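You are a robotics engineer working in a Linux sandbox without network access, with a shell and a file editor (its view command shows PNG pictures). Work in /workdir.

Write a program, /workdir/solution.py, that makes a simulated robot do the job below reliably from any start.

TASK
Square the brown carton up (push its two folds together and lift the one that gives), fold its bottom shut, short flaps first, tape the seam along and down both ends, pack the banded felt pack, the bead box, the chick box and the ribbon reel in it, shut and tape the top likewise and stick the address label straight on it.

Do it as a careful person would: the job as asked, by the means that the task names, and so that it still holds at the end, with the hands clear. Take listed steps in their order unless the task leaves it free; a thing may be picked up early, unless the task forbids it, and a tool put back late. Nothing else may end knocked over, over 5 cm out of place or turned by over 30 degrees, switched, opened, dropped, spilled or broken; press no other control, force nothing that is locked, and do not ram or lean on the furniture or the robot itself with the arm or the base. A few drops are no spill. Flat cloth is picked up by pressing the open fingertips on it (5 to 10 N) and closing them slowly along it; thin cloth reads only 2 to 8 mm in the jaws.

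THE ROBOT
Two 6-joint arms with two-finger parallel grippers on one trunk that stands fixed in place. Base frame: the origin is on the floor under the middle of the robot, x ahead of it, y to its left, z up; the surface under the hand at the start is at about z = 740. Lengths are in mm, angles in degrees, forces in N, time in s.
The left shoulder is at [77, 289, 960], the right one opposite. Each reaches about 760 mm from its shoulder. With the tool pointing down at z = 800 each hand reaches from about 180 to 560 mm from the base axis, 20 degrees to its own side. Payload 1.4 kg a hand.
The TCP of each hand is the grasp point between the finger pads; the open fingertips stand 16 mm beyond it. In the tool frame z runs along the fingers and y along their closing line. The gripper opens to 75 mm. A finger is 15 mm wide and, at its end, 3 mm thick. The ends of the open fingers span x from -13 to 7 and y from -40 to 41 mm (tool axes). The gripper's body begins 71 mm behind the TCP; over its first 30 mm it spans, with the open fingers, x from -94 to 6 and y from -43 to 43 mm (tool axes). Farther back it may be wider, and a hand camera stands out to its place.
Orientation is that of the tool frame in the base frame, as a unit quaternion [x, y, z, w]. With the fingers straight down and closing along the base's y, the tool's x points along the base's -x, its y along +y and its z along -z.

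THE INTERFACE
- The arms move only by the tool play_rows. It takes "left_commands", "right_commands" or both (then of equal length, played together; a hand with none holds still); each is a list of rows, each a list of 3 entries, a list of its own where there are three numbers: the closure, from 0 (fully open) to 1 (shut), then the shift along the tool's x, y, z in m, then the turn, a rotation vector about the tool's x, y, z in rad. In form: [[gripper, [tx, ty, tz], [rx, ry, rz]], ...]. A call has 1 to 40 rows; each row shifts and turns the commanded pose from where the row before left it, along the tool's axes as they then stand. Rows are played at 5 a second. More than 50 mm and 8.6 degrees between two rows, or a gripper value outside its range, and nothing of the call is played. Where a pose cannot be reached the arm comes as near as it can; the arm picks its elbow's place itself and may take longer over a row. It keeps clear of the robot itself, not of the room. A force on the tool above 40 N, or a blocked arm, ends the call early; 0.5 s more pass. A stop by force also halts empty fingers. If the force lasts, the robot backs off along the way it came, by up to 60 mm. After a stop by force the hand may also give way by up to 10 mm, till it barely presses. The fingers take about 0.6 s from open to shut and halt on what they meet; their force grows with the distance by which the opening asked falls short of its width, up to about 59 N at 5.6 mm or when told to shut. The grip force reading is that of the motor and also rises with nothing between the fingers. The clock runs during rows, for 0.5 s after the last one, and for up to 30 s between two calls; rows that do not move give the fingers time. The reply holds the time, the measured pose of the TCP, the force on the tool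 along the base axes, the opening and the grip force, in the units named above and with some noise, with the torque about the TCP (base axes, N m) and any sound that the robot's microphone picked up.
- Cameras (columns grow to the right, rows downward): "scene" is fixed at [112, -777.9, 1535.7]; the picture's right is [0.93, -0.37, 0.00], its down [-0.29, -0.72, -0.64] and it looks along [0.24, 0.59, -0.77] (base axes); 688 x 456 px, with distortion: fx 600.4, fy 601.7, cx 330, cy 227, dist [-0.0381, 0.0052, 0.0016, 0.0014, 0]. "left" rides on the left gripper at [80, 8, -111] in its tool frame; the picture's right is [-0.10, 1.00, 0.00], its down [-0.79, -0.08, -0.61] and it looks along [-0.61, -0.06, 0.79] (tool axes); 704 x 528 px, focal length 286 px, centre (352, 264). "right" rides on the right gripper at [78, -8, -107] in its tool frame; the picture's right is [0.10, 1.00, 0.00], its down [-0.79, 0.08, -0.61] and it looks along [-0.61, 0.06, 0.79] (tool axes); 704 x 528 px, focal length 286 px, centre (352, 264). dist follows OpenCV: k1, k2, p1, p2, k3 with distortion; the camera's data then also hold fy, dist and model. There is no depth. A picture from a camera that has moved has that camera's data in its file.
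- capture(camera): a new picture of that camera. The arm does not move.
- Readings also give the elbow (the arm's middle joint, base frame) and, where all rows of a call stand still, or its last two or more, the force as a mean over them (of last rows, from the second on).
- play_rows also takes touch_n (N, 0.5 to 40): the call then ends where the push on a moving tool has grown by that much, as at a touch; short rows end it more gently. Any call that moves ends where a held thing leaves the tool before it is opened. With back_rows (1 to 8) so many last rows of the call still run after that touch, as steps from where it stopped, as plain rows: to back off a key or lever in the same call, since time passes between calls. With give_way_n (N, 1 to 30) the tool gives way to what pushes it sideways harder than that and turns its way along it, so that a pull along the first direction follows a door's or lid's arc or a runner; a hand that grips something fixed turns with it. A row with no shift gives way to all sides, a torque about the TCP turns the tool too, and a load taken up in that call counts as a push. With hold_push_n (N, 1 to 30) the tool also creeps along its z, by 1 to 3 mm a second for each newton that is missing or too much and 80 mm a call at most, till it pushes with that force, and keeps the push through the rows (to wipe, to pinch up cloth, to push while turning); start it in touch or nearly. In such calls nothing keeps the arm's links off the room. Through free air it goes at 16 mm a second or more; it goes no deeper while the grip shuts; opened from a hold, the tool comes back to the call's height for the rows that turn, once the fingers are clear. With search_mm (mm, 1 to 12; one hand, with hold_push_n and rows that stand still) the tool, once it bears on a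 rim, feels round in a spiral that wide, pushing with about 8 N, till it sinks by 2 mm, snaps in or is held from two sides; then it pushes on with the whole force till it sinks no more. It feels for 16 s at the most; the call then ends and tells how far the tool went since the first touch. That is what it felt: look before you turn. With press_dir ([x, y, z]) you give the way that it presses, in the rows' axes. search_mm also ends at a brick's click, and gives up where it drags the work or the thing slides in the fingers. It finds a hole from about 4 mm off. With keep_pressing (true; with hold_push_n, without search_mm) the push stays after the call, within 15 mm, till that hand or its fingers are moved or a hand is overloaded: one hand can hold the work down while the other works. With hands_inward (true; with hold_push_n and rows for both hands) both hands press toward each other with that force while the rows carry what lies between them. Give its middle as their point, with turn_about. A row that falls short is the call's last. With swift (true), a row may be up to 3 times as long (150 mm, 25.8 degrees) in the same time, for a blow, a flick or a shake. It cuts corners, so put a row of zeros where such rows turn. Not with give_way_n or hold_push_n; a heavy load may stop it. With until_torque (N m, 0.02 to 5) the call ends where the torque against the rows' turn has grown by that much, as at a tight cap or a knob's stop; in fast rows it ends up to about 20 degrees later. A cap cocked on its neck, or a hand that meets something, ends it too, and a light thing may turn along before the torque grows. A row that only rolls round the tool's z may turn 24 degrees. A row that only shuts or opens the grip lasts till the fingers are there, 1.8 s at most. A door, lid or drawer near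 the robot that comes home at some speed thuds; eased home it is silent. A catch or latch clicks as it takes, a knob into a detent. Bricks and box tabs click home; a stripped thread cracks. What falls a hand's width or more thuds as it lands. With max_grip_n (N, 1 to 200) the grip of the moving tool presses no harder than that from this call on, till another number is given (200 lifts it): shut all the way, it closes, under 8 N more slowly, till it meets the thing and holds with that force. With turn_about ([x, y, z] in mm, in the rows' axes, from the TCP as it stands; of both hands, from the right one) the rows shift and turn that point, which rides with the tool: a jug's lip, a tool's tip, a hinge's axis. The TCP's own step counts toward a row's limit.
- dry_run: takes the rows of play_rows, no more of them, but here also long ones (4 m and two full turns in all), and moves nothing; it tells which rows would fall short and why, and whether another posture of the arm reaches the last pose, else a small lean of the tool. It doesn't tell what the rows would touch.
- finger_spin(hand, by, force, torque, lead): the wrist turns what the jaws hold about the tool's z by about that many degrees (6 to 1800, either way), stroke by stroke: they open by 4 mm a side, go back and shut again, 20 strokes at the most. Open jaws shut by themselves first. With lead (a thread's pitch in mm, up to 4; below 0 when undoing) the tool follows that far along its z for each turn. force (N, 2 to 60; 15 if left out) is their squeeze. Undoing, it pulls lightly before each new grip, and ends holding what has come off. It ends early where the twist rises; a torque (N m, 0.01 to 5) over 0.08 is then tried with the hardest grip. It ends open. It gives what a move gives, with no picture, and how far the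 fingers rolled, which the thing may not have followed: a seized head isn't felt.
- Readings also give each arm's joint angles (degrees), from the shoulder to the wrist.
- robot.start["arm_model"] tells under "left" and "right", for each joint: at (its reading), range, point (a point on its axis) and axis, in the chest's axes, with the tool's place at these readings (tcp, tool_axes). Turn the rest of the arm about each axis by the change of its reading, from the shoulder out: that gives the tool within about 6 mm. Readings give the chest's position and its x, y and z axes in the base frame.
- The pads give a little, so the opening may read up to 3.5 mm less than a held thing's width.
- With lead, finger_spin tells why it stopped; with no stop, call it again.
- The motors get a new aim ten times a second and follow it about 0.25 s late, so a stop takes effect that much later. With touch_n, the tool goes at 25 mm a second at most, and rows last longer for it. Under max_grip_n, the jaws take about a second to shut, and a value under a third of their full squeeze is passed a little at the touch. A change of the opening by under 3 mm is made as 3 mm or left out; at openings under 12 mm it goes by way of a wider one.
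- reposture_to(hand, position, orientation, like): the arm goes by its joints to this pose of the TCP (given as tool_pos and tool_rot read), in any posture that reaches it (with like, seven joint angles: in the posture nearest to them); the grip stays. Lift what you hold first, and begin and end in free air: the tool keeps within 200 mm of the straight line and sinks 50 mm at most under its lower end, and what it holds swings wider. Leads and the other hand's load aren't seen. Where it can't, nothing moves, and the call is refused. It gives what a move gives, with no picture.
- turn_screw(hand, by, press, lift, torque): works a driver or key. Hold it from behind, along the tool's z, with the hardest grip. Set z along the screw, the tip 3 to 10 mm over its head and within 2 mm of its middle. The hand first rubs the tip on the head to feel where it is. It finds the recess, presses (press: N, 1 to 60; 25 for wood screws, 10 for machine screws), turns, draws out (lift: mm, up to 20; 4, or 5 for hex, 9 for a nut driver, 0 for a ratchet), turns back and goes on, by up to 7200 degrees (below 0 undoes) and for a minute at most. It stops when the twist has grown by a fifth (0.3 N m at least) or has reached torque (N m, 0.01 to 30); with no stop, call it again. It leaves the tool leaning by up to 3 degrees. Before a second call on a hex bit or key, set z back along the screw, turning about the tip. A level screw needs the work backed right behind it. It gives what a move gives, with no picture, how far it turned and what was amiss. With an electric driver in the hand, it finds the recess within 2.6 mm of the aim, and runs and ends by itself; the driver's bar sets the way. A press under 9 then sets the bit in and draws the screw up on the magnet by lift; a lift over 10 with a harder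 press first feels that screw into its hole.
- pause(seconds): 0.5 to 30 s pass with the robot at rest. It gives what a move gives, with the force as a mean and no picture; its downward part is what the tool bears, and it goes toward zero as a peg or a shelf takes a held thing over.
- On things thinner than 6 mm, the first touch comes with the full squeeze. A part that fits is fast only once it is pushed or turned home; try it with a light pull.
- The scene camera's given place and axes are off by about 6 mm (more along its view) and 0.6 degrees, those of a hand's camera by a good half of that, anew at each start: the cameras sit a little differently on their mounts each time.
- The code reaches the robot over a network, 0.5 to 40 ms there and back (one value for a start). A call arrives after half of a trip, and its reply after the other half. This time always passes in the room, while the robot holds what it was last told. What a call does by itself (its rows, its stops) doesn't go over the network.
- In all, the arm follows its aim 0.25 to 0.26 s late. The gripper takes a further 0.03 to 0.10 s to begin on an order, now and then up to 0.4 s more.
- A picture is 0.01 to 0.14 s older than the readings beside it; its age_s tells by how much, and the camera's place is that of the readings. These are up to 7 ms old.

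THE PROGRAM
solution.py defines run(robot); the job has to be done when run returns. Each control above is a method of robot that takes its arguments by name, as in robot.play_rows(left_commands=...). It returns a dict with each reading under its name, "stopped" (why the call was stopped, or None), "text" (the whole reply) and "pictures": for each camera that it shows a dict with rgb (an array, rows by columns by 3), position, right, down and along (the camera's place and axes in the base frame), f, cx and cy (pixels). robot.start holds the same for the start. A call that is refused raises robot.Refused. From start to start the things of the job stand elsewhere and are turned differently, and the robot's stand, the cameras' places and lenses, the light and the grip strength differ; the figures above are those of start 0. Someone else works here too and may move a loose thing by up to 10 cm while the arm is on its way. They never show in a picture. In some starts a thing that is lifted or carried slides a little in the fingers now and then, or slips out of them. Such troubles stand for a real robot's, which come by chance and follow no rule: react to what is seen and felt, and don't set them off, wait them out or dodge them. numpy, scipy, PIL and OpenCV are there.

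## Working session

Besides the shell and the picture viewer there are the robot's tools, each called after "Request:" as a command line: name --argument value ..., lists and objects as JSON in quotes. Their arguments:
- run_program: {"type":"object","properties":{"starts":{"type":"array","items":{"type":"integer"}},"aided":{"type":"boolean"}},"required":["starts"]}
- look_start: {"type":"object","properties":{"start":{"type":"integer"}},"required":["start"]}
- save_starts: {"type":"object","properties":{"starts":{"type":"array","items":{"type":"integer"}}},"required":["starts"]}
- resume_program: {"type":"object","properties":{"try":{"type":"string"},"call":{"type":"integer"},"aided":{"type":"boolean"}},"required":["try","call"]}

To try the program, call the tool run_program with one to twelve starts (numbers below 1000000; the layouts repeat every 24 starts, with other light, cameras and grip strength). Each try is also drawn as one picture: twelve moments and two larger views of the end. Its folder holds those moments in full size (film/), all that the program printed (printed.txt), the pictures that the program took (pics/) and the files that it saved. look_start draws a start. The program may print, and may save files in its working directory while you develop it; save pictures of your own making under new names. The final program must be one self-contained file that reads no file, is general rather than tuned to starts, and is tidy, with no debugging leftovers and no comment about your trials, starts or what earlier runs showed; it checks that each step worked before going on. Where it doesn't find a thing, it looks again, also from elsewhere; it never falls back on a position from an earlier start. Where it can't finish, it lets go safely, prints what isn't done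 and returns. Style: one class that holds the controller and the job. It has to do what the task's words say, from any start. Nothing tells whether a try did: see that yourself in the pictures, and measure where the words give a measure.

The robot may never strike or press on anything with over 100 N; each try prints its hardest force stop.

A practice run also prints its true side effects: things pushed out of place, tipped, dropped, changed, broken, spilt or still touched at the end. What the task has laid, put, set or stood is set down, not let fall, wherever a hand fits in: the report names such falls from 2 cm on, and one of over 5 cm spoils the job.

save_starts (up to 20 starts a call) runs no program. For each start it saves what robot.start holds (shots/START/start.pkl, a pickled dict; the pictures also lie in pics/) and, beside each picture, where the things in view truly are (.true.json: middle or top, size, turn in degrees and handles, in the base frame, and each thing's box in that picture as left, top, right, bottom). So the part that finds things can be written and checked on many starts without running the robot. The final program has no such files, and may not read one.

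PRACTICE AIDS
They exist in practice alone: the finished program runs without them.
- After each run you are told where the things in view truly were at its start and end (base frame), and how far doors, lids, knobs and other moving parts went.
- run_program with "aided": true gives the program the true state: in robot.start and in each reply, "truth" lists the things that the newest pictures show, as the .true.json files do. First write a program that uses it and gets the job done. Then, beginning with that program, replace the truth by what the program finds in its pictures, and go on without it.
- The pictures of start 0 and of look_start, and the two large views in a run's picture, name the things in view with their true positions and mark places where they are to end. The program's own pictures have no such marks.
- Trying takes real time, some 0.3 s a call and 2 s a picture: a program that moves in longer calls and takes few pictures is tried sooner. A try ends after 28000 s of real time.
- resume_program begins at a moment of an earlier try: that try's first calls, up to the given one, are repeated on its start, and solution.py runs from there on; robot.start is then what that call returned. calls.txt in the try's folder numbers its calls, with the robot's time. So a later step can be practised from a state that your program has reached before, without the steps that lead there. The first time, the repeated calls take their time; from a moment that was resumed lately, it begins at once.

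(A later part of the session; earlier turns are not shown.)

```bash
cd /workdir; cat src/38_room.py src/40_square.py
```

```text
    # ------------------------------------------------------------------ making room

    def ashore(self, block):
        """How far a level block stays from the table's near and left edges; beyond them, zero."""
        return max(((spots(block)[:, :2] - self.corner) * vec(1, -1)).min(), 0)

    def gap(self, names, zones):
        """How far some things stay from some zones."""
        return min(block_gaps(spots(block), zones).min() for name in names for block in bulk(name, self.places[name]).values())

    def work_zones(self, work):
        """Where the opened carton stands while it is shut, is turned over, and stands while it is packed."""
        return [patch((*work, WORK_AZIMUTH), -135, 135, 100), patch((*work, 0), -125, 115, 95), patch(PACKING, -125, 125, 95)]

    def flat_zones(self, goal):
        """Where the flat carton and the fingers go as it is drawn to a place, squared there and taken to be shut."""
        start, squared = self.places["flat carton"], vec(*goal[:2] + SLIDE * heading(goal[2])[:2], goal[2])
        return ([patch(between(start, goal, share), -110, 260, 124) for share in np.linspace(0.1, 1, 6)] + [patch(goal, -145, 290, 25)]
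                + [patch(place, -115, 115, 120) for place in np.linspace(squared, (*self.work, WORK_AZIMUTH - 180), 4)[:3]])

    def choose_work(self, best):
        """The place near the best one for both hands at which the carton has the most room while it is shut."""

        def dislike(work):
            zones = self.work_zones(work)
            return (np.linalg.norm((work - best) / vec(12, 30)) ** 2 + np.maximum(25 - self.gap(["feeder"], zones), 0) / 3
                    + (self.ashore(patch((*work, WORK_AZIMUTH), -100, 100, 65)) == 0) * (450 - work[0]) / 5
                    + sum(self.gap([name], zones) < 0 for name in GOODS if name in self.blocks))

        self.work = min(best + np.column_stack(combinations((-10, 0, 10), range(-45, 31, 15))), key=dislike)

    def awkwardness(self, goal):
        """How ill a place suits the squaring: for the arms' reach, the table's edge and the things that are in the way."""
        steps = [(2, 0, 0, 14, 0), (2, 18, 1, 0, 0), (30, 6, 0, 0, 0), (80, 4, 0, 0, 0), (105, 4, 0, 0, SLIDE)]
        ways, zones = self.squaring(on_table(goal), steps, dict.fromkeys(SIDE, 0)), self.flat_zones(goal)
        fixed = self.surroundings("table", "carton", *GOODS)
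        shortfalls = [(16 - margin(way["aims"]).min()) / 5 for way in ways.values()]
        shortfalls += [(20 - self.clearance(hand, way["q"], fixed, way["opening"]).min()) / 8 for hand, way in ways.items()]
        shortfalls += [(15 - self.gap(["feeder", "gun"], zones)) / 6, (15 - self.gap(["feeder"], [patch(goal, SLIDE - 195, 0, 124)])) / 6,
                       (370 + max(-190 - goal[1], 0) / 2 + 3 * max(goal[2] + 90, 0) - goal[0]) / 15,
                       3 * (self.ashore(patch(goal, -125, 270, 70)) == 0)]
        return (np.maximum(shortfalls, 0) ** 2).sum()

    def squaring_place(self, leeway):
        """The flat carton's own place if that is nearly as good as the best one near it, else the best one."""
        place = self.places["flat carton"]
        best = min(np.column_stack(combinations(range(350, 451, 20), range(-240, -89, 25), (-96, -90))),
                   key=lambda goal: self.awkwardness(goal) + np.linalg.norm(goal - place) / 100 + np.linalg.norm(goal - FLAT_PLACE) / 70
                   + 0.7 * sum(self.gap([name], self.flat_zones(goal)) < 10 for name in GOODS))
        near = np.linalg.norm((place - best) * vec(1, 1, 2)) < 4 * leeway
        return place if near or self.awkwardness(place) < self.awkwardness(best) + leeway else best

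    def free_places(self, name, zones, near):
        """Places for a thing that lie clear of the zones and of the other things, the roomiest and nearest first."""
        others = [footprint(block) for block in self.surroundings("table", name)]
        x, y, azimuth = combinations(np.arange(200, 620, 15), np.arange(-680, 380, 15), range(-90, 90, 30))
        points = np.column_stack([x, y, 0 * x + TABLE])[:, None] + spots((0 * Z, np.eye(3), GOODS[name])) @ np.swapaxes(turn(Z, azimuth), 1, 2)
        room = block_gaps(points, others).min(1)
        free = block_gaps(points, others + zones).min(1) > 20
        dislike = np.maximum(55 - room, 0) / 8 + np.hypot(x - near[0], y - near[1]) / 60
        for index in np.flatnonzero(free)[np.argsort(dislike[free])]:
            place = vec(x[index], y[index], azimuth[index])
            if self.ashore(bulk(name, place)[name]) > 14:
                yield place

    def tidy(self, zones):
        for name in sorted(GOODS, key=lambda name: self.places[name][1]):
            self.achieve(f"move the {name} out of the way", lambda: self.move_thing(
                name, chain(self.free_places(name, zones, STORE), self.free_places(name, [], STORE))), lambda: self.gap([name], zones) >= 8)

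    def plan_drag(self, poses, arms, push=7, above=50):
        """Ways on which both hands press on a face, far apart, and draw it along; a function gives its middle and axes."""
        steps = [(0, above, 0), (0, 4, 0), *[(share, 0, push) for share in (0, 0.33, 0.67, 1)], (1, 4, 0), (1, above, 0)]
        tools, blocks, choices = ATTITUDES[ATTITUDES[:, 2, 2] < -cos(30)], self.surroundings("carton", "table"), []
        for arm in arms:
            arm = arm * np.sign((poses(0.33)[1] @ arm)[1])
            with suppress(Trouble):
                choices.append(self.plan_both("draw the carton", {hand: dict(point=TIP, opening=0, touching=True, knots=[
                    press_knot(poses(share)[0] + poses(share)[1] @ (height * Z + SIDE[hand] * arm), Z, force, blocks, tools)
                    for share, height, force in steps]) for hand in SIDE}))
                choices[-1]["left"]["cost"] += (200 - np.linalg.norm(arm)) / 4
        return min(choices, key=lambda ways: sum(way["cost"] for way in ways.values()), default={"left": None})

    def draw_flat(self, goal):
        def place(share):
            start = self.places["flat carton"]
            return between(start, goal, share * 45 / max(abs(goal[2] - start[2]), 45))

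        def face(share):
            origin, axes = on_table(place(share))
            return origin + axes @ vec(HALF_WIDTH, 0, 7), axes

        self.follow(self.approach("flat carton", lambda: self.plan_drag(face, DRAG_ARMS)), range(1, 8))
        self.note("flat carton", place(1))
        self.locate("flat carton")

    def make_room(self):
        """Move the goods that are in the way, and draw the flat carton to where the hands can square it."""
        self.choose_work(WORK)
        for leeway in (2.5, 2.5, 3, 4, 6, 8):
            goal = self.squaring_place(leeway)
            self.tidy(self.work_zones(self.work) + self.flat_zones(goal))
            if goal is self.places["flat carton"]:
                return
            self.draw_flat(goal)
        raise Trouble("the flat carton doesn't come to where it has room")

    # ------------------------------------------------------------------ squaring the carton

    def squaring(self, flat, steps, heights):
        """Ways on which the fingertips push the two folds together while the right one follows its fold up.

        The hands lean, with the jaws so far open that one fingertip stands on the table while the other is level with
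        the fold. A step holds the wall's angle, the push, the right hand's lift, a gap to the folds and a slide.
        """
        origin, (along, away, _) = flat[0], flat[1].T
        deg, push, lift, gap, slide = np.array(steps, float).T
        low = origin + times(slide - HALF_LENGTH, along) + CARD * Z
        high = low + times(2 * HALF_LENGTH + 2 * HALF_WIDTH * cos(deg), along) + times(2 * HALF_WIDTH * sin(deg), Z)
        diagonal, risen, slope = unit(high - low), np.clip((deg - 20) / 70, 0, 1.3), np.tan(np.radians(GAUGE_LEAN))
        climb = np.clip(deg - 55, 0, 20)
        plans = {"left": (low + times(climb * cos(deg) - gap, along) + times(climb * sin(deg), Z),
                          times(slope + 0.8 * risen, along) + times(0.15 * risen, away),
                          times(push * (diagonal @ along), along) - times(3 * (gap <= 0) * (deg < 50), Z)),
                 "right": (high + times(gap, along), times(0.45 * risen, away) - slope * along,
                           times(lift, Z) - times(push, diagonal))}
        ways = {}
        for hand, (place, lean, force) in plans.items():
            q = self.solve(hand, place + times(heights[hand], Z), frame(lean - Z, -away), GAUGE_TIP[hand])
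            ways[hand] = dict(q=q, aims=self.loaded(hand, q, force, GAUGE_TIP[hand]), opening=GAUGE[hand])
        return ways

    def open_up(self):
        """Push the folds together, lift the right one past the square and slide the carton to where it has room."""
        ways = self.approach("flat carton", lambda: self.squaring(
            on_table(self.places["flat carton"]), [(2, 0, 0, 14, 0)] * 3, dict.fromkeys(SIDE, vec(55, 20, -11))))
        flat = on_table(self.places["flat carton"])
        self.follow(ways, [1, 2], mm=6)
        heights = {hand: self.pose(hand, point=GAUGE_TIP[hand])[0][2] - self.pose(hand, ways[hand]["q"][2], GAUGE_TIP[hand])[0][2] - 11
                   for hand in SIDE}
        steps = [(deg, push * (1 + self.attempt / 10), lift, 0, 0) for deg, push, lift in (
            (2, 0, -3), (2, 3, -3), (2, 6, -2), (2, 12, 0), (2, 18, 1), (5, 18, 1), (9, 18, 1), (13, 17, 1), (20, 15, 1),
            (30, 12, 0), (45, 9, 0), (60, 6, 0))]
        steps += [(deg, 4, 0, 0, share * SLIDE) for deg, share in ((70, 0), (80, 0), (88, 0.5), (96, 1), (105, 1))]
        ways, spans = self.squaring(flat, steps, heights), []
        for knots in (range(5), range(5, 11)):
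            self.follow(ways, knots, deg=2.5)
            spans.append(np.linalg.norm(np.subtract(*[self.pose(hand, point=GAUGE_TIP[hand])[0] for hand in SIDE])))
        if spans[1] > spans[0] - 10:
            self.follow(ways, range(9, -1, -1), deg=2.5)
            raise Trouble("the carton stays flat")
        self.follow(ways, range(11, len(steps)), deg=2.5)
        return flat[0] + SLIDE * flat[1][:, 0], flat[1]

    def overbend(self, flat):
        """The right fingertip bends the walls far past the square, so that they spring back to it."""
        origin, (along, away, _) = flat[0], flat[1].T
        self.lift_off("left", 70 * Z - 90 * along)
        self.park("left")
        deg = vec(112, 120, 127, 133, 137, 128, 120, 112, 104, 96, 88)
        radius = 2 * HALF_WIDTH + np.where(np.arange(11) > 4, 1.2 * np.maximum(125 - deg, 0), 0)
        place = origin + times(HALF_LENGTH + radius * cos(deg), along) + times(CARD + radius * sin(deg), Z)
        q = self.solve("right", place, self.pose("right")[1], GAUGE_TIP["right"])
        force = times(np.where(np.arange(11) > 4, np.clip((deg - 105) / 12, 0, 3), 4), -Z)
        ways = {"right": dict(q=q, aims=self.loaded("right", q, force, GAUGE_TIP["right"]))}
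        self.track(ways, [0, 1, 2, 3, 4, 4], gain=0.5, most=7, mm=12)
        self.call("pause", seconds=20)
        self.follow(ways, range(5, 11), mm=18)
        self.lift_off("right", 30 * Z + 60 * along)

    def square(self):
        self.make_room()
        flat = self.open_up()
        self.overbend(flat)
        self.expect(lying(flat[0][:2], self.places["flat carton"][2] + 180), OPEN, OPEN)
        self.locate("carton")
```

```bash
cd /workdir; cat src/50_turn.py src/90_job.py; cat src/10_geometry.py src/20_carton.py
```

```text
    # ------------------------------------------------------------------ turning the carton

    def flight(self, start, goal, roll, ends, size):
        """Poses (share of the way, centre, axes) in which the carton goes clear of the table, rolling about its x."""
        (centre, axes), (end_centre, end_axes) = start, goal
        swing = Rotation.from_matrix(end_axes @ (axes @ turn(X, roll)).T).as_rotvec()
        path = [(share, centre + (end_centre - centre) * share,
                 Rotation.from_rotvec(swing * share).as_matrix() @ axes @ turn(X, roll * share))
                for share in np.linspace(0, 1, 3 + int(abs(roll) / 18))]
        lifts = [TABLE + 20 - lowest_point(whole_carton(box, ends, size)) for _, *box in path]
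        return [(share, c + Z * lift, a) for lift, (share, c, a) in zip(lifts, path)]

    def plan_stand(self, hand, start, goal, ends, size, bend=28.0):
        """A way on which one hand takes the lying carton by its upper near flap and stands it up.

        The hand comes from above, so the jaws first bend the flap up; the carton follows as it is lifted.
        """
        centre, axes = start
        hinge = vec(0, CARD / 2 - size[1], -HALF_HEIGHT)
        tilted = axes @ turn(X, -bend)
        taken = centre + axes @ hinge - tilted @ hinge, tilted
        slant, side, along = combinations(range(-72, 73, 6), (1, -1), (-30, -15, 0, 15, 30))
        fingers = times(cos(slant), Z) + times(sin(slant), X)
        grip = frame(fingers, times(side, np.cross(Y, fingers)))
        point = hinge - (FLAP - 12) * Z + times(along, X)
        steps = ([(taken[0] + rise * Z, tilted, back, start) for rise, back in ((-18, 60), (-16, -12), (6, -12))]
                 + [(c, a, 0, (c, a)) for _, c, a in self.flight(taken, goal, bend - 90, ends, size)]
                 + [(goal[0] - 3 * Z, goal[1], 0, goal), (*goal, 50, goal)])
        knots = [dict(place=c + apply(a, point - back * fingers), axes=a @ grip, dislike=np.abs(along) / 60,
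                      blocks=self.surroundings("carton") + tube(box, hinge, ends, size)) for c, a, back, box in steps]
        return self.plan(hand, knots, 0 * Z, 64, PARKED, rigid=True)

    def take_flap(self, hand):
        self.hold(hand, "flap")
        if not 0.8 < self.jaws(hand, 0) < 8:
            raise Trouble("the fingers missed the flap")

    def stand_up(self, goal, ends, size):
        """Stand the lying carton up; its poses go with the size, which tells whether it lies lengthwise or crosswise."""
        if self.cramped and size is OUTSIDE:
            first_way(self.veer, (-1, 1))
        twist = turn(Z, -90 * (size is CROSSWISE))
        ways = self.approach("carton", lambda: self.best_hand(
            lambda hand: self.plan_stand(hand, (self.box[0], self.box[1] @ twist), goal, ends, size)))
        (hand, way), = ways.items()
        last = len(way["q"]) - 1
        self.follow(ways, [1, 2])
        self.take_flap(hand)
        self.expect(upright(goal[0], goal[1] @ twist.T), OPEN, self.bends[1:5])
        self.follow(ways, range(3, last), mm=12, deg=4)
        self.let_go(hand, 30)
        self.follow(ways, [last], mm=12)
        self.locate("carton")

    def plan_squeeze(self, start, path, spot, squeeze):
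        """Ways on which the fingertips hold the tall carton by its long walls while it goes through some poses.

        The poses are crosswise, each with the weight that a hand bears. The fingers hold only with their ends, so they
        have to point nearly straight at the walls.
        """
        steps = ([(*start, 0, gap, force) for gap, force in ((18, 0), (3, 0), (0, squeeze))] + [(*pose, 0, squeeze) for pose in path]
                 + [(*path[-1], gap, 0) for gap in (3, 28)])
        knots = {hand: [] for hand in SIDE}
        for centre, axes, weight, gap, force in steps:
            blocks = self.surroundings("carton") + [whole_carton((centre, axes), (FLAP, 40), CROSSWISE + 40 * Y)]
            for hand in SIDE:
                out = -SIDE[hand] * axes[:, 0]
                knot = press_knot(centre + out * (CROSSWISE[0] + gap) + axes @ spot, out, force, blocks,
                                  ATTITUDES[ATTITUDES[:, :, 2] @ out < -cos(36)])
                knots[hand].append({**knot, "force": knot["force"] + weight * Z, "dislike": 8 * knot["dislike"]})
        return self.plan_both("squeeze the carton", {hand: dict(knots=knots[hand], point=TIP, opening=0, touching=True) for hand in SIDE})

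    def lay_down(self):
        """Both hands lift the carton left of its middle, so that it turns by its own weight, and set it on its right end."""
        self.bring(self.work, WORK_AZIMUTH + 2)
        start = crosswise(self.box)

        def planner(azimuth):
            goal = lying(start[0][:2] + 40 * X[:2], azimuth, CROSSWISE)
            path = [(*pose, 0.5) for _, *pose in self.flight(start, goal, -90, (FLAP, 2), CROSSWISE)]
            return goal, self.plan_squeeze(start, path + [(goal[0] - 2 * Z, goal[1], 0)], vec(0, -55, -5), 8)

        goal, ways = first_way(planner, (80, 70, 90, 60))
        self.approach("carton", lambda: ways)
        self.expect((goal[0], goal[1] @ turn(Z, 90)), SHUT, OPEN)
        self.follow(ways, range(1, len(ways["left"]["q"])), mm=8, deg=3.5)
        self.locate("carton")

    # ------------------------------------------------------------------ sliding the standing carton

    def plan_shift(self, hand, poses):
        """A way on which one hand takes the carton by a flap that stands up, and slides it; a function gives its poses."""
        folds = dict(zip(FLAPS, self.bends[1:5]))
        slant, side = combinations(range(-60, 61, 6), (1, -1))
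        knots = []
        for share, back in [(0, 65), (0, 0), (0.33, 0), (0.67, 0), (1, 0), (1, 65)]:
            box, places, tools = poses(share), [], []
            for name in (name for name in FLAPS if folds[name] < 30):
                point, normal = on_flap(box, name, folds[name], FLAP - 14, off=0)
                fingers = times(cos(slant), unit(crease(box, name)[0] - point)) + times(sin(slant), np.cross(Z, crease(box, name)[1]))
                places.append(point - back * fingers)
                tools.append(frame(fingers, times(side, np.cross(normal, fingers))))
            knots.append(dict(place=np.vstack(places), axes=np.vstack(tools), dislike=np.tile(np.abs(slant) / 40, len(tools)),
                              blocks=self.surroundings("carton") + open_carton(box, folds)))
        return self.plan(hand, knots, 0 * Z, 40, PARKED, rigid=True)

    def shift(self, place, swing):
        """Slide the carton to a place and turn it: by a flap if one stands up, else by its walls or on its top."""
        centre, axes = self.box

        def poses(share, height=0.0):
            return centre + share * vec(*place - centre[:2], 0) + height * Z, turn(Z, share * swing) @ axes

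        if min(self.bends[1:5]) < 30:
            ways = self.approach("carton", lambda: self.best_hand(lambda hand: self.plan_shift(hand, poses)))
            hand, = ways
            self.settle(hand, ways[hand]["q"][1])
            self.take_flap(hand)
            self.follow(ways, [2, 3, 4], mm=10)
            self.let_go(hand, 40)
            self.follow(ways, [5], mm=15)
        elif min(self.bends[5:]) < 30:
            path = [(*crosswise(poses(share)), 0) for share in (0.33, 0.67, 1)]
            ways = first_way(lambda along: self.plan_squeeze(crosswise(self.box), path, vec(0, along, -10), 5), (-30, 0, -60, 30))
            self.follow(self.approach("carton", lambda: ways), range(1, 8))
        else:
            self.follow(self.approach("carton", lambda: self.plan_drag(
                lambda share: poses(share, HALF_HEIGHT + CARD / 2), TOP_ARMS, 11, 75)), range(1, 8))
        self.expect(poses(1), self.bends[1:5], self.bends[5:], self.bends[0])
        self.locate("carton")

    def prod(self, spot, out, poses):
        """Push the carton with one hand at a spot of its outside, so that it goes through the poses that a function gives."""
        knots = []
        for share, gap, rise in ((0, 40, 150), (0, 25, 0), (0, 4, 0), (0.5, 0, 0), (1, 0, 0), (1, 25, 0), (1, 40, 150)):
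            centre, axes = poses(share)
            blocks = self.surroundings("carton") + placed(panels(0, self.bends[1:5], self.bends[5:]), centre, axes)
            knots.append(press_knot(centre + axes @ (spot + gap * out) + rise * Z, axes @ out, 1.5 * (gap == 0), blocks))
        self.follow(self.approach("carton", lambda: self.best_hand(
            lambda hand: self.plan(hand, knots, TIP, 0, PARKED, touching=True))), range(1, 7), mm=12)
        self.expect(poses(1), self.bends[1:5], self.bends[5:], self.bends[0])
        self.locate("carton")

    def nudge(self, place):
        """Push the standing carton toward a place by the middle of the wall that faces away from it."""
        centre, axes = self.box
        way = axes.T @ vec(*place - centre[:2], 0)
        out = min((X, -X, Y, -Y), key=lambda out: out @ way)
        self.prod(out * OUTSIDE, out, lambda share: (centre + share * axes @ out * (out @ way), axes))

    def veer(self, end):
        """Push the lying carton low down by a flap at its near or far end, so that the near end turns to the left."""
        centre, axes = self.box
        arm = 190 * end * axes[:, 2]
        self.prod(vec(-end * OUTSIDE[0], 52, 95 * end), -end * X,
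                  lambda share: (centre - arm + turn(Z, -15 * share) @ arm, turn(Z, -15 * share) @ axes))

    def bring(self, place, azimuth):
        """Bring the carton toward a place unless it is near enough; where the hands found no way it has to be nearer."""
        for _ in range(4):
            centre, axes = self.box
            distance, swing = np.linalg.norm(place - centre[:2]), (azimuth - arctan(axes[1, 0], axes[0, 0]) + 90) % 180 - 90
            if max(distance / 28, abs(swing) / 10) > (0.4 if self.cramped else 1):
                with suppress(NoWay):
                    first_way(lambda share: self.shift(centre[:2] + share * (place - centre[:2]), share * swing) if share
                              else self.nudge(place), (1, 0.5, 0) if distance > 28 else (1, 0.5))

    # ------------------------------------------------------------------ the job

    def look_round(self):
        """Find all things; what stands behind them is kept clear of as a whole."""
        self.blocks.update(things=(vec(500, 0, TABLE + 40), np.eye(3), vec(450, 900, 45)),
                           back=(vec(800, -250, 885), np.eye(3), vec(190, 330, 145)))
        missing = [name for name, score in self.survey(self.tour(5 * self.attempt)).items() if score < FAIR_MATCH]
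        if missing:
            self.forget(*TURNS, "carton")
            self.places = {}
            raise Trouble(f"the {missing[0]} can't be found")
        self.forget("things")
        self.gun_home = self.places["gun"]
        self.blocks["back"] = vec(self.places["feeder"][0] + 300, -100, 885), np.eye(3), vec(200, 500, 145)

    def put_down(self, hand):
        """Set down what a hand holds."""
        name, _ = self.held[hand]
        if name == "gun":
            self.lay_gun()
        elif name in GOODS:
            self.set_down(hand, self.free_places(name, [], self.places[name]))

    def recover(self):
        """After trouble: ease the arms, let go of the carton, draw back, put down what is held and look at the carton."""
        self.play({hand: [self.rest(hand, self.angles(hand))] for hand in SIDE})
        for hand in SIDE:
            if self.held[hand] and self.held[hand][0] == "flap":
                self.let_go(hand, 40)
            self.draw_back(hand)
        self.set_commands()
        for hand in SIDE:
            if self.held[hand]:
                with suppress(Trouble):
                    self.put_down(hand)
        while self.lost:
            with suppress(Trouble):
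                self.locate(self.lost.pop())
        if self.places:
            self.locate("carton" if self.box else "flat carton")

    def achieve(self, what, step, reached=None):
        """Do a step till it has reached its end; without a test for that, till it goes through."""
        last = None
        for attempt in range(ATTEMPTS):
            if reached and reached():
                return
            self.attempt, self.cramped = attempt, isinstance(last, NoWay)
            try:
                step()
                if not reached:
                    return
            except Trouble as trouble:
                print(f"Trouble while trying to {what}: {trouble}.")
                last = trouble
                self.recover()
        if not (reached and reached()):
            raise Stuck(f"{ATTEMPTS} attempts to {what} have failed")

    def stands(self):
        return abs(self.box[1][2, 2]) > 0.7

    def steps(self):
        """The job: for each step its words, its action and, unless it checks itself, a test for its end."""

        def shut(end):
            return [(f"fold the {end}'s short flaps", self.fold_short, lambda: min(self.bends[1:3]) > 22),
                    (f"crease the {end}'s short flaps", self.crease_short, None),
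                    (f"fold the {end}'s long flaps", self.fold_long, lambda: min(self.bends[3:5]) > 36),
                    (f"tape the {end}", self.seal, None)]

        return [("find the things", self.look_round, None),
                ("turn the tape gun to the hand", self.ready_gun, self.gun_is_handy),
                ("square the carton up", self.square, lambda: self.box is not None),
                ("stand it bottom up", lambda: self.stand_up(
                    standing(self.work + LAG, WORK_AZIMUTH, HALF_HEIGHT + FLAP + 3), (FLAP, FLAP), OUTSIDE), self.stands),
                *shut("bottom"),
                ("lay the carton down", self.lay_down, lambda: not self.stands()),
                ("stand it top up", lambda: self.stand_up(
                    standing(PACKING[:2], PACKING[2] - 90, HALF_HEIGHT + 5), (FLAP, 2), CROSSWISE), self.stands),
                *[(f"pack the {name}", lambda name=name: self.pack(name), None) for name in STOWAGE],
                ("choose a place for the packed carton", lambda: self.choose_work(TOP_WORK), None),
                *shut("top"),
                ("put the tape gun back", lambda: self.slide_gun(self.gun_home), lambda: self.gun_lies_at(self.gun_home)),
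                ("stick the label on", self.label, None),
                ("take the hands away", lambda: self.park(*SIDE), None)]

    def work_through(self):
        """Do the job; where it can't be finished, let go safely and tell what is left."""
        steps = self.steps()
        try:
            while steps:
                self.achieve(*steps[0])
                steps.pop(0)
            print("The carton is packed, taped and labelled.")
        except (Trouble, Stuck, self.robot.Refused) as trouble:
            print(f"Giving up: {trouble}. Not done: {'; '.join(step[0] for step in steps)}.")
            for last_step in (self.recover, lambda: self.park(*SIDE)):
                with suppress(Trouble, self.robot.Refused):
                    last_step()


def run(robot):
    Packer(robot).work_through()
"""Square up a flat carton, tape its bottom, pack it, tape its top and label it.

Lengths are in mm, angles in degrees and forces in N, all in the base frame.
"""
import re
from contextlib import suppress
from itertools import chain

import cv2
import numpy as np
from scipy.spatial.transform import Rotation

X, Y, Z = np.eye(3)
TABLE = 740.0
SIDE = {"left": 1, "right": -1}
OTHER = {"left": "right", "right": "left"}

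# The arms: link lengths, joint ranges and joint stiffness (N m per rad).
UPPER_ARM, FOREARM, ELBOW_BEND, WRIST = 264.0, 252.2, 13.76, 73.9
WRIST_TO_TCP = np.array([44.0, 0.0, 166.4])
LOWEST = np.array([-148.0, -88.0, 31.0, -88.0, 2.0, -118.0])
HIGHEST = np.array([173.0, 118.0, 175.0, 88.0, 178.0, 118.0])
STIFFNESS = np.array([80.0, 80.0, 80.0, 10.0, 10.0, 10.0])
FLEX = np.array([(0, 0.75, 0, 0, 0, 0), (0, 0.45, 0.95, 0, 0, 0), (0, 0.14, 0.3, 0.5, 0, 0), (0, 0, 0, 0, -0.45, 0),
                 (0, -0.7, -0.1, 0, 0, 0)])
PARKED = np.array([-20.0, -10.0, 100.0, 60.0, 90.0, 0.0])
STROKE = 75.0
ARMS_APART = 30.0
NO_LOAD = np.zeros((0, 4))
ATTEMPTS = 6

# The hand as balls: a finger in rows of (z, x from, x to, radius), the rest as (x, y, z, radius).
FINGER_ROWS = ((14, -6, 5, 2), (4, -17, 3, 3.5), (-8, -27, 2, 5), (-22, -38, 0, 7), (-37, -56, -3, 10),
               (-56, -81, -6, 13.5))
HAND_BALLS = ([(x, y, -90, 22) for x in (-74, -44, -14) for y in (-25, 25)]
              + [(-44, 0, z, 33) for z in (-120, -145, -166)]
              + [(x, 0, -119, 10) for x in (5, 25, 45, 62)] + [(88, 0, -119, 24)])

# The carton: half the distances between its creases, its card and its flaps.
HALF_LENGTH, HALF_WIDTH, HALF_HEIGHT, SHORT_CREASE = 110.0, 75.0, 48.0, 44.9
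CARD, FLAP, FLAP_TORQUE = 3.5, 76.0, 380.0


class Trouble(Exception):
    """A step of the job can't be done."""


class NoWay(Trouble):
    """The arms can't get at something."""


class Stuck(Exception):
    """A step has failed again and again."""


def vec(*values):
    return np.array(values, float)


def unit(v):
    v = np.asarray(v, float)
    return v / np.linalg.norm(v, axis=-1, keepdims=True)


def sin(deg):
    return np.sin(np.radians(deg))


def cos(deg):
    return np.cos(np.radians(deg))


def arctan(y, x):
    return np.degrees(np.arctan2(y, x))


def times(amount, direction):
    """Amounts of any shape, each along a direction."""
    return np.asarray(amount, float)[..., None] * direction


def apply(matrix, v):
    return (matrix @ np.asarray(v, float)[..., None])[..., 0]


def turn(axis, deg):
    """Rotation matrices about an axis; both arguments broadcast."""
    cross = np.cross(np.eye(3), unit(axis)[..., None, :])
    deg = np.asarray(deg, float)[..., None, None]
    return np.eye(3) + sin(deg) * cross + (1 - cos(deg)) * (cross @ cross)


def frame(z, x):
    """Axes, as columns, with the given z and an x as near as may be to the given one."""
    z, x = np.broadcast_arrays(unit(z), np.asarray(x, float))
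    x = unit(x - z * (x * z).sum(-1, keepdims=True))
    return np.stack([x, np.cross(z, x), z], -1)


def heading(deg):
    return times(cos(deg), X) + times(sin(deg), Y)


def angle_between(a, b):
    return np.degrees(np.arccos(np.clip(((a * b).sum((-1, -2)) - 1) / 2, -1, 1)))


def combinations(*choices):
    """Every combination of the choices."""
    return [a.ravel() for a in np.meshgrid(*[np.asarray(c, float) for c in choices], indexing="ij")]


def first_way(planner, options):
    """What a planner gives for the first option for which it finds a way."""
    for option in options[:-1]:
        with suppress(NoWay):
            return planner(option)
    return planner(options[-1])


def blend(knots, at):
    """Rows on the polygon through the knots, at fractional knot numbers."""
    knots = np.asarray(knots, float)
    low = np.clip(np.floor(at).astype(int), 0, max(len(knots) - 2, 0))
    share = (at - low).reshape(-1, *[1] * (knots.ndim - 1))
    return knots[low] * (1 - share) + knots[np.minimum(low + 1, len(knots) - 1)] * share


def forward(hand, q):
    """The TCP, the tool's axes, the arm's joints and the wrist link's axes, as the motors reckon them."""
    side = SIDE[hand]
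    q = np.moveaxis(np.asarray(q, float), -1, 0)
    swing = turn(Z, -side * q[0])
    points = [vec(60, 300 * side, 960) + 20 * swing[..., 0]]
    for length, lean in ((UPPER_ARM, q[1]), (FOREARM, q[1] + q[2] - ELBOW_BEND), (WRIST, q[1] + q[2] + q[3])):
        points.append(points[-1] + length * (times(sin(lean), swing[..., 0]) + times(cos(lean), Z)))
    link = swing @ turn(Y, q[1] + q[2] + q[3])
    axes = link @ turn(X, side * (90 - q[4])) @ turn(Z, -side * q[5])
    return points[-1] + axes @ WRIST_TO_TCP, axes, points, link


def inverse(hand, position, axes):
    """The joint angles for a pose of the TCP; out of reach, the elbow is straight."""
    side = SIDE[hand]
    wrist = position - axes @ WRIST_TO_TCP - vec(60, 300 * side, 960)
    swing = arctan(wrist[..., 1], wrist[..., 0])
    local = turn(Z, -swing) @ axes
    pitch = (arctan(local[..., 0, 2], local[..., 2, 2]) + 60) % 360 - 60
    yaw = np.degrees(np.arcsin(np.clip(-local[..., 1, 2], -1, 1)))
    rest = turn(X, -yaw) @ turn(Y, -pitch) @ local
    out = np.hypot(wrist[..., 0], wrist[..., 1]) - 20 - WRIST * sin(pitch)
    up = wrist[..., 2] - WRIST * cos(pitch)
    span = np.hypot(out, up)
    bend = np.degrees(np.arccos(np.clip((span ** 2 - UPPER_ARM ** 2 - FOREARM ** 2) / (2 * UPPER_ARM * FOREARM), -1, 1)))
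    lean = arctan(out, up) - arctan(FOREARM * sin(bend), UPPER_ARM + FOREARM * cos(bend))
    q = [-side * swing, lean, bend + ELBOW_BEND, pitch - lean - bend - ELBOW_BEND, 90 - side * yaw,
         -side * arctan(rest[..., 1, 0], rest[..., 0, 0])]
    return np.stack(q, -1)


def offsets(q, error):
    """By how much the links stand off the readings of their joints, through an arm's errors and its weight."""
    q = np.asarray(q, float)
    leans = np.cumsum(q[..., 1:4], -1) - ELBOW_BEND * Y
    return error[:6] + np.concatenate([sin(leans), cos(leans[..., 2:]) * cos(q[..., 4:5]), np.ones_like(q[..., :1])], -1) @ FLEX


def margin(q):
    """How far the joints are from the ends of their ranges."""
    return np.minimum(q - LOWEST, HIGHEST - q).min(-1)


def within_ranges(q):
    return np.clip(q, LOWEST + 0.3, HIGHEST - 0.3)


def attitudes(step=13, most=105):
    """Tool axes spread evenly over all that point down or lean by up to the given angle."""
    ways = [times(sin(tilt), heading(np.linspace(0, 360, 1 + int(360 * sin(tilt) / step), endpoint=False))) - cos(tilt) * Z
            for tilt in np.arange(0, most, step)]
    upright = frame(np.vstack(ways), vec(0.01, 0.003, 1))
    return (upright[:, None] @ turn(Z, np.arange(0, 360, 15))).reshape(-1, 3, 3)


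def hand_balls(opening):
    """Balls (x, y, z, radius) that fill the hand, in tool axes."""
    fingers = [(x, side * (opening / 2 + r), z, r) for z, first, last, r in FINGER_ROWS for side in (1, -1)
               for x in np.linspace(first, last, 2 + int((last - first) / (1.5 * r + 9)))]
    return np.array(fingers + HAND_BALLS, float)


def block_gaps(centres, blocks):
    """The distance of each point from the nearest block; a block is (centre, axes, half size)."""
    middle, axes, half = (np.array(part, np.float32) for part in zip(*blocks))
    columns = axes.transpose(1, 2, 0).reshape(3, -1)
    local = centres.astype(np.float32) @ columns - np.einsum("mi,mij->jm", middle, axes).ravel()
    beyond = np.abs(local).reshape(*local.shape[:-1], 3, len(half)) - half.T
    outside = np.sqrt((np.maximum(beyond, 0) ** 2).sum(-2))
    return (outside + np.minimum(beyond.max(-2), 0)).min(-1)


def ball_gaps(balls, others):
    """The least distance between two sets of balls, each (centres, radii)."""
    (a, radii), (b, other_radii) = balls, others
    squares = (a * a).sum(-1)[..., :, None] + (b * b).sum(-1)[..., None, :] - 2 * a @ np.swapaxes(b, -1, -2)
    return (np.sqrt(np.maximum(squares, 0)) - radii[:, None] - other_radii).min((-1, -2))



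TIP = vec(-0.5, 0, 16)
ATTITUDES = attitudes()
OUTSIDE = vec(HALF_LENGTH + CARD, HALF_WIDTH + CARD, HALF_HEIGHT)
GAUGE_LEAN = 24.0
GAUGE = {hand: fold / sin(GAUGE_LEAN) - 6 for hand, fold in (("left", 4.0), ("right", 9.2))}
GAUGE_TIP = {hand: vec(-3, -SIDE[hand] * (GAUGE[hand] / 2 + 3), 16) for hand in SIDE}
CROSSWISE = OUTSIDE[[1, 0, 2]]
OPEN, SHUT = (0, 0, 0, 0), (90, 90, 90, 90)

# Where the arms work best: on the flat carton, on its bottom, on its top, and as they pack it.
FLAT_PLACE, SLIDE = vec(400, -130, -90), 65.0
WORK, TOP_WORK, WORK_AZIMUTH, PACKING = vec(425, -100), vec(445, -100), 141.0, vec(410, -265, 170)
LAG = vec(11, -9)  # by so much a carton that hangs from its flap trails the hand
TOP_ARMS = [vec(x, y, 0) for x, y in ((90, 22), (90, -22))]
DRAG_ARMS = [vec(x, y, 0) for x, y in ((160, 0), (155, 95), (155, -95), (85, 100), (85, -100))]
FLAPS = {"right": (0, 1), "left": (0, -1), "far": (1, 1), "near": (1, -1)}


def upright(centre, axes):
    """The pose of a standing carton, with z up and x along its seam to the right."""
    return centre, frame(Z, axes[:, 0] * np.sign(axes[:, 0] @ (X - Y)))


def crosswise(box):
    """The same pose, with x across the seam."""
    return box[0], box[1] @ turn(Z, -90)


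def crease(box, name):
    """The middle of an upper flap's crease, the way out of its wall and its half length."""
    (centre, axes), (axis, sign) = box, FLAPS[name]
    out = sign * axes[:, axis]
    return (centre + out * (OUTSIDE[axis] - CARD / 2) + Z * (SHORT_CREASE, HALF_HEIGHT)[axis], out,
            (HALF_WIDTH, HALF_LENGTH)[axis])


def on_flap(box, name, deg, radius, along=0.0, off=CARD / 2):
    """A point on the outside of an upper flap that is folded in by an angle, and the flap's normal."""
    middle, out, _ = crease(box, name)
    normal = cos(deg) * out + sin(deg) * Z
    return middle + radius * (cos(deg) * Z - sin(deg) * out) + off * normal + along * np.cross(Z, out), normal


def open_carton(box, folds):
    """Blocks for the walls of a standing carton and for those upper flaps whose angles are given."""
    blocks = []
    for name in FLAPS:
        middle, out, half = crease(box, name)
        blocks.append((vec(*middle[:2], (middle[2] + TABLE) / 2), frame(Z, out), vec(CARD / 2, half, (middle[2] - TABLE) / 2)))
        if name in folds:
            point, normal = on_flap(box, name, folds[name], FLAP / 2, off=0)
            blocks.append((point, frame(unit(point - middle), normal), vec(CARD / 2, half, FLAP / 2)))
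    return blocks


def whole_carton(box, ends, size=OUTSIDE):
    """One block round a carton whose flaps stand out by so much at its two ends."""
    (centre, axes), (below, above) = box, ends
    return centre + axes[:, 2] * (above - below) / 2, axes, size + Z * (above + below) / 2


def tube(box, hinge, ends, size):
    """Blocks for a carton whose flaps stand out at its ends, without the flap at the hinge."""
    (centre, axes), out = box, -(HALF_HEIGHT + FLAP / 2) * Z
    flaps = [(out + side * (size[0] - CARD / 2) * X, vec(CARD / 2, size[1], FLAP / 2)) for side in (1, -1)]
    flaps += [(out - hinge[1] * Y, vec(size[0], CARD / 2, FLAP / 2))]
    return [(centre + axes @ middle, axes, half) for middle, half in flaps] + [whole_carton(box, (0, ends[1]), size)]


def lowest_point(block):
    return block[0][2] - np.abs(block[1][2]) @ block[2]


def press_knot(point, normal, force, blocks, axes=ATTITUDES):
    """A knot at which the shut fingertips push on a face; they hold best with their ends or narrow sides."""
    local = apply(np.swapaxes(axes, -1, -2), normal)
    dislike = (1 + local[..., 2]) / 2 + 4 * np.maximum(np.abs(local[..., 1]) - 0.3, 0)
    return dict(place=point + times(np.abs(local) @ vec(7.5, 3, 0), normal), axes=axes, force=-force * normal,
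                blocks=blocks, dislike=np.where(local[..., 2] > 0.15, np.inf, dislike))


def hook_knot(box, name, deg, radius, force, blocks, opening, along=0.0, rise=0.0):
    """A knot at which the jaws straddle a flap's edge and the outer finger's pad pushes the flap."""
    point, normal = on_flap(box, name, deg, radius, along)
    out = crease(box, name)[1]
    tilt, lean, swivel, side = combinations(range(-40, 51, 8), range(-60, 61, 10), (-20, -10, 0, 10, 20), (1, -1))
    across = np.cross(Z, out)
    fingers = times(cos(lean), -times(cos(tilt), Z) - times(sin(tilt), out)) + times(sin(lean), across)
    axes = frame(fingers, times(side, across)) @ turn(Z, swivel)
    inward = axes[:, :, 1] * -np.sign(axes[:, :, 1] @ out)[:, None]
    local = apply(np.swapaxes(axes, 1, 2), normal)
    place = point + rise * Z + inward * opening / 2 + times(7.5 * np.abs(local[:, 0]), normal)
    slant = tilt + max(deg, 0)
    dislike = (swivel / 20) ** 2 + (lean / 60) ** 2 + (np.maximum(slant - 100, 0) / 25) ** 2
    return dict(place=place, axes=axes, force=-force * normal, blocks=blocks,
                dislike=np.where((slant >= 0) & (slant < 145), dislike, np.inf))


def fold_knot(box, name, deg, radius, force, rub, blocks):
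    """A knot at which the shut fingertips push a flap from above, and by a share of that toward its crease."""
    axes = ATTITUDES[ATTITUDES[:, 2, 2] < -cos(55)]
    knot = press_knot(*on_flap(box, name, deg, radius), force, blocks, axes)
    inward = sin(deg) * crease(box, name)[1] - cos(deg) * Z
    return {**knot, "force": knot["force"] + rub * force * cos(deg) * inward, "dislike": 5 * (1 + axes[:, 2, 2])}


def pinch_knot(box, name, inward, depth, force, blocks):
    """A knot at which the jaws straddle an end wall and its folded flap, off the middle, where the hand has room."""
    middle, out, _ = crease(box, name)
    tilts = (0,) if depth >= 0 else (-16, -8, 0, 8, 16)
    tilt, lean, side, along = combinations(tilts, (-16, -8, 0, 8, 16), (1, -1), (5, 15, 25, 35))
    across = times(side, np.cross(Z, out))
    fingers = times(sin(lean), across) + times(sin(tilt), out) - times(cos(lean) * cos(tilt), Z)
    return dict(place=middle - inward * out - depth * Z + times(along, across), force=-force * Z, blocks=blocks,
                axes=frame(fingers, across), dislike=(np.abs(lean) + np.abs(tilt)) / 20)


def standing(place, azimuth, height):
    """The pose of a carton that stands with its z down and its x to the right at this azimuth."""
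    along = -heading(azimuth)
    return vec(*place, TABLE + height), np.column_stack([along, np.cross(-Z, along), -Z])


def lying(place, azimuth, size=OUTSIDE):
    """The pose of a carton on its side, with its z away from the robot."""
    along = -heading(azimuth)
    return vec(*place, TABLE + size[1]), np.column_stack([along, -Z, np.cross(Z, along)])
```

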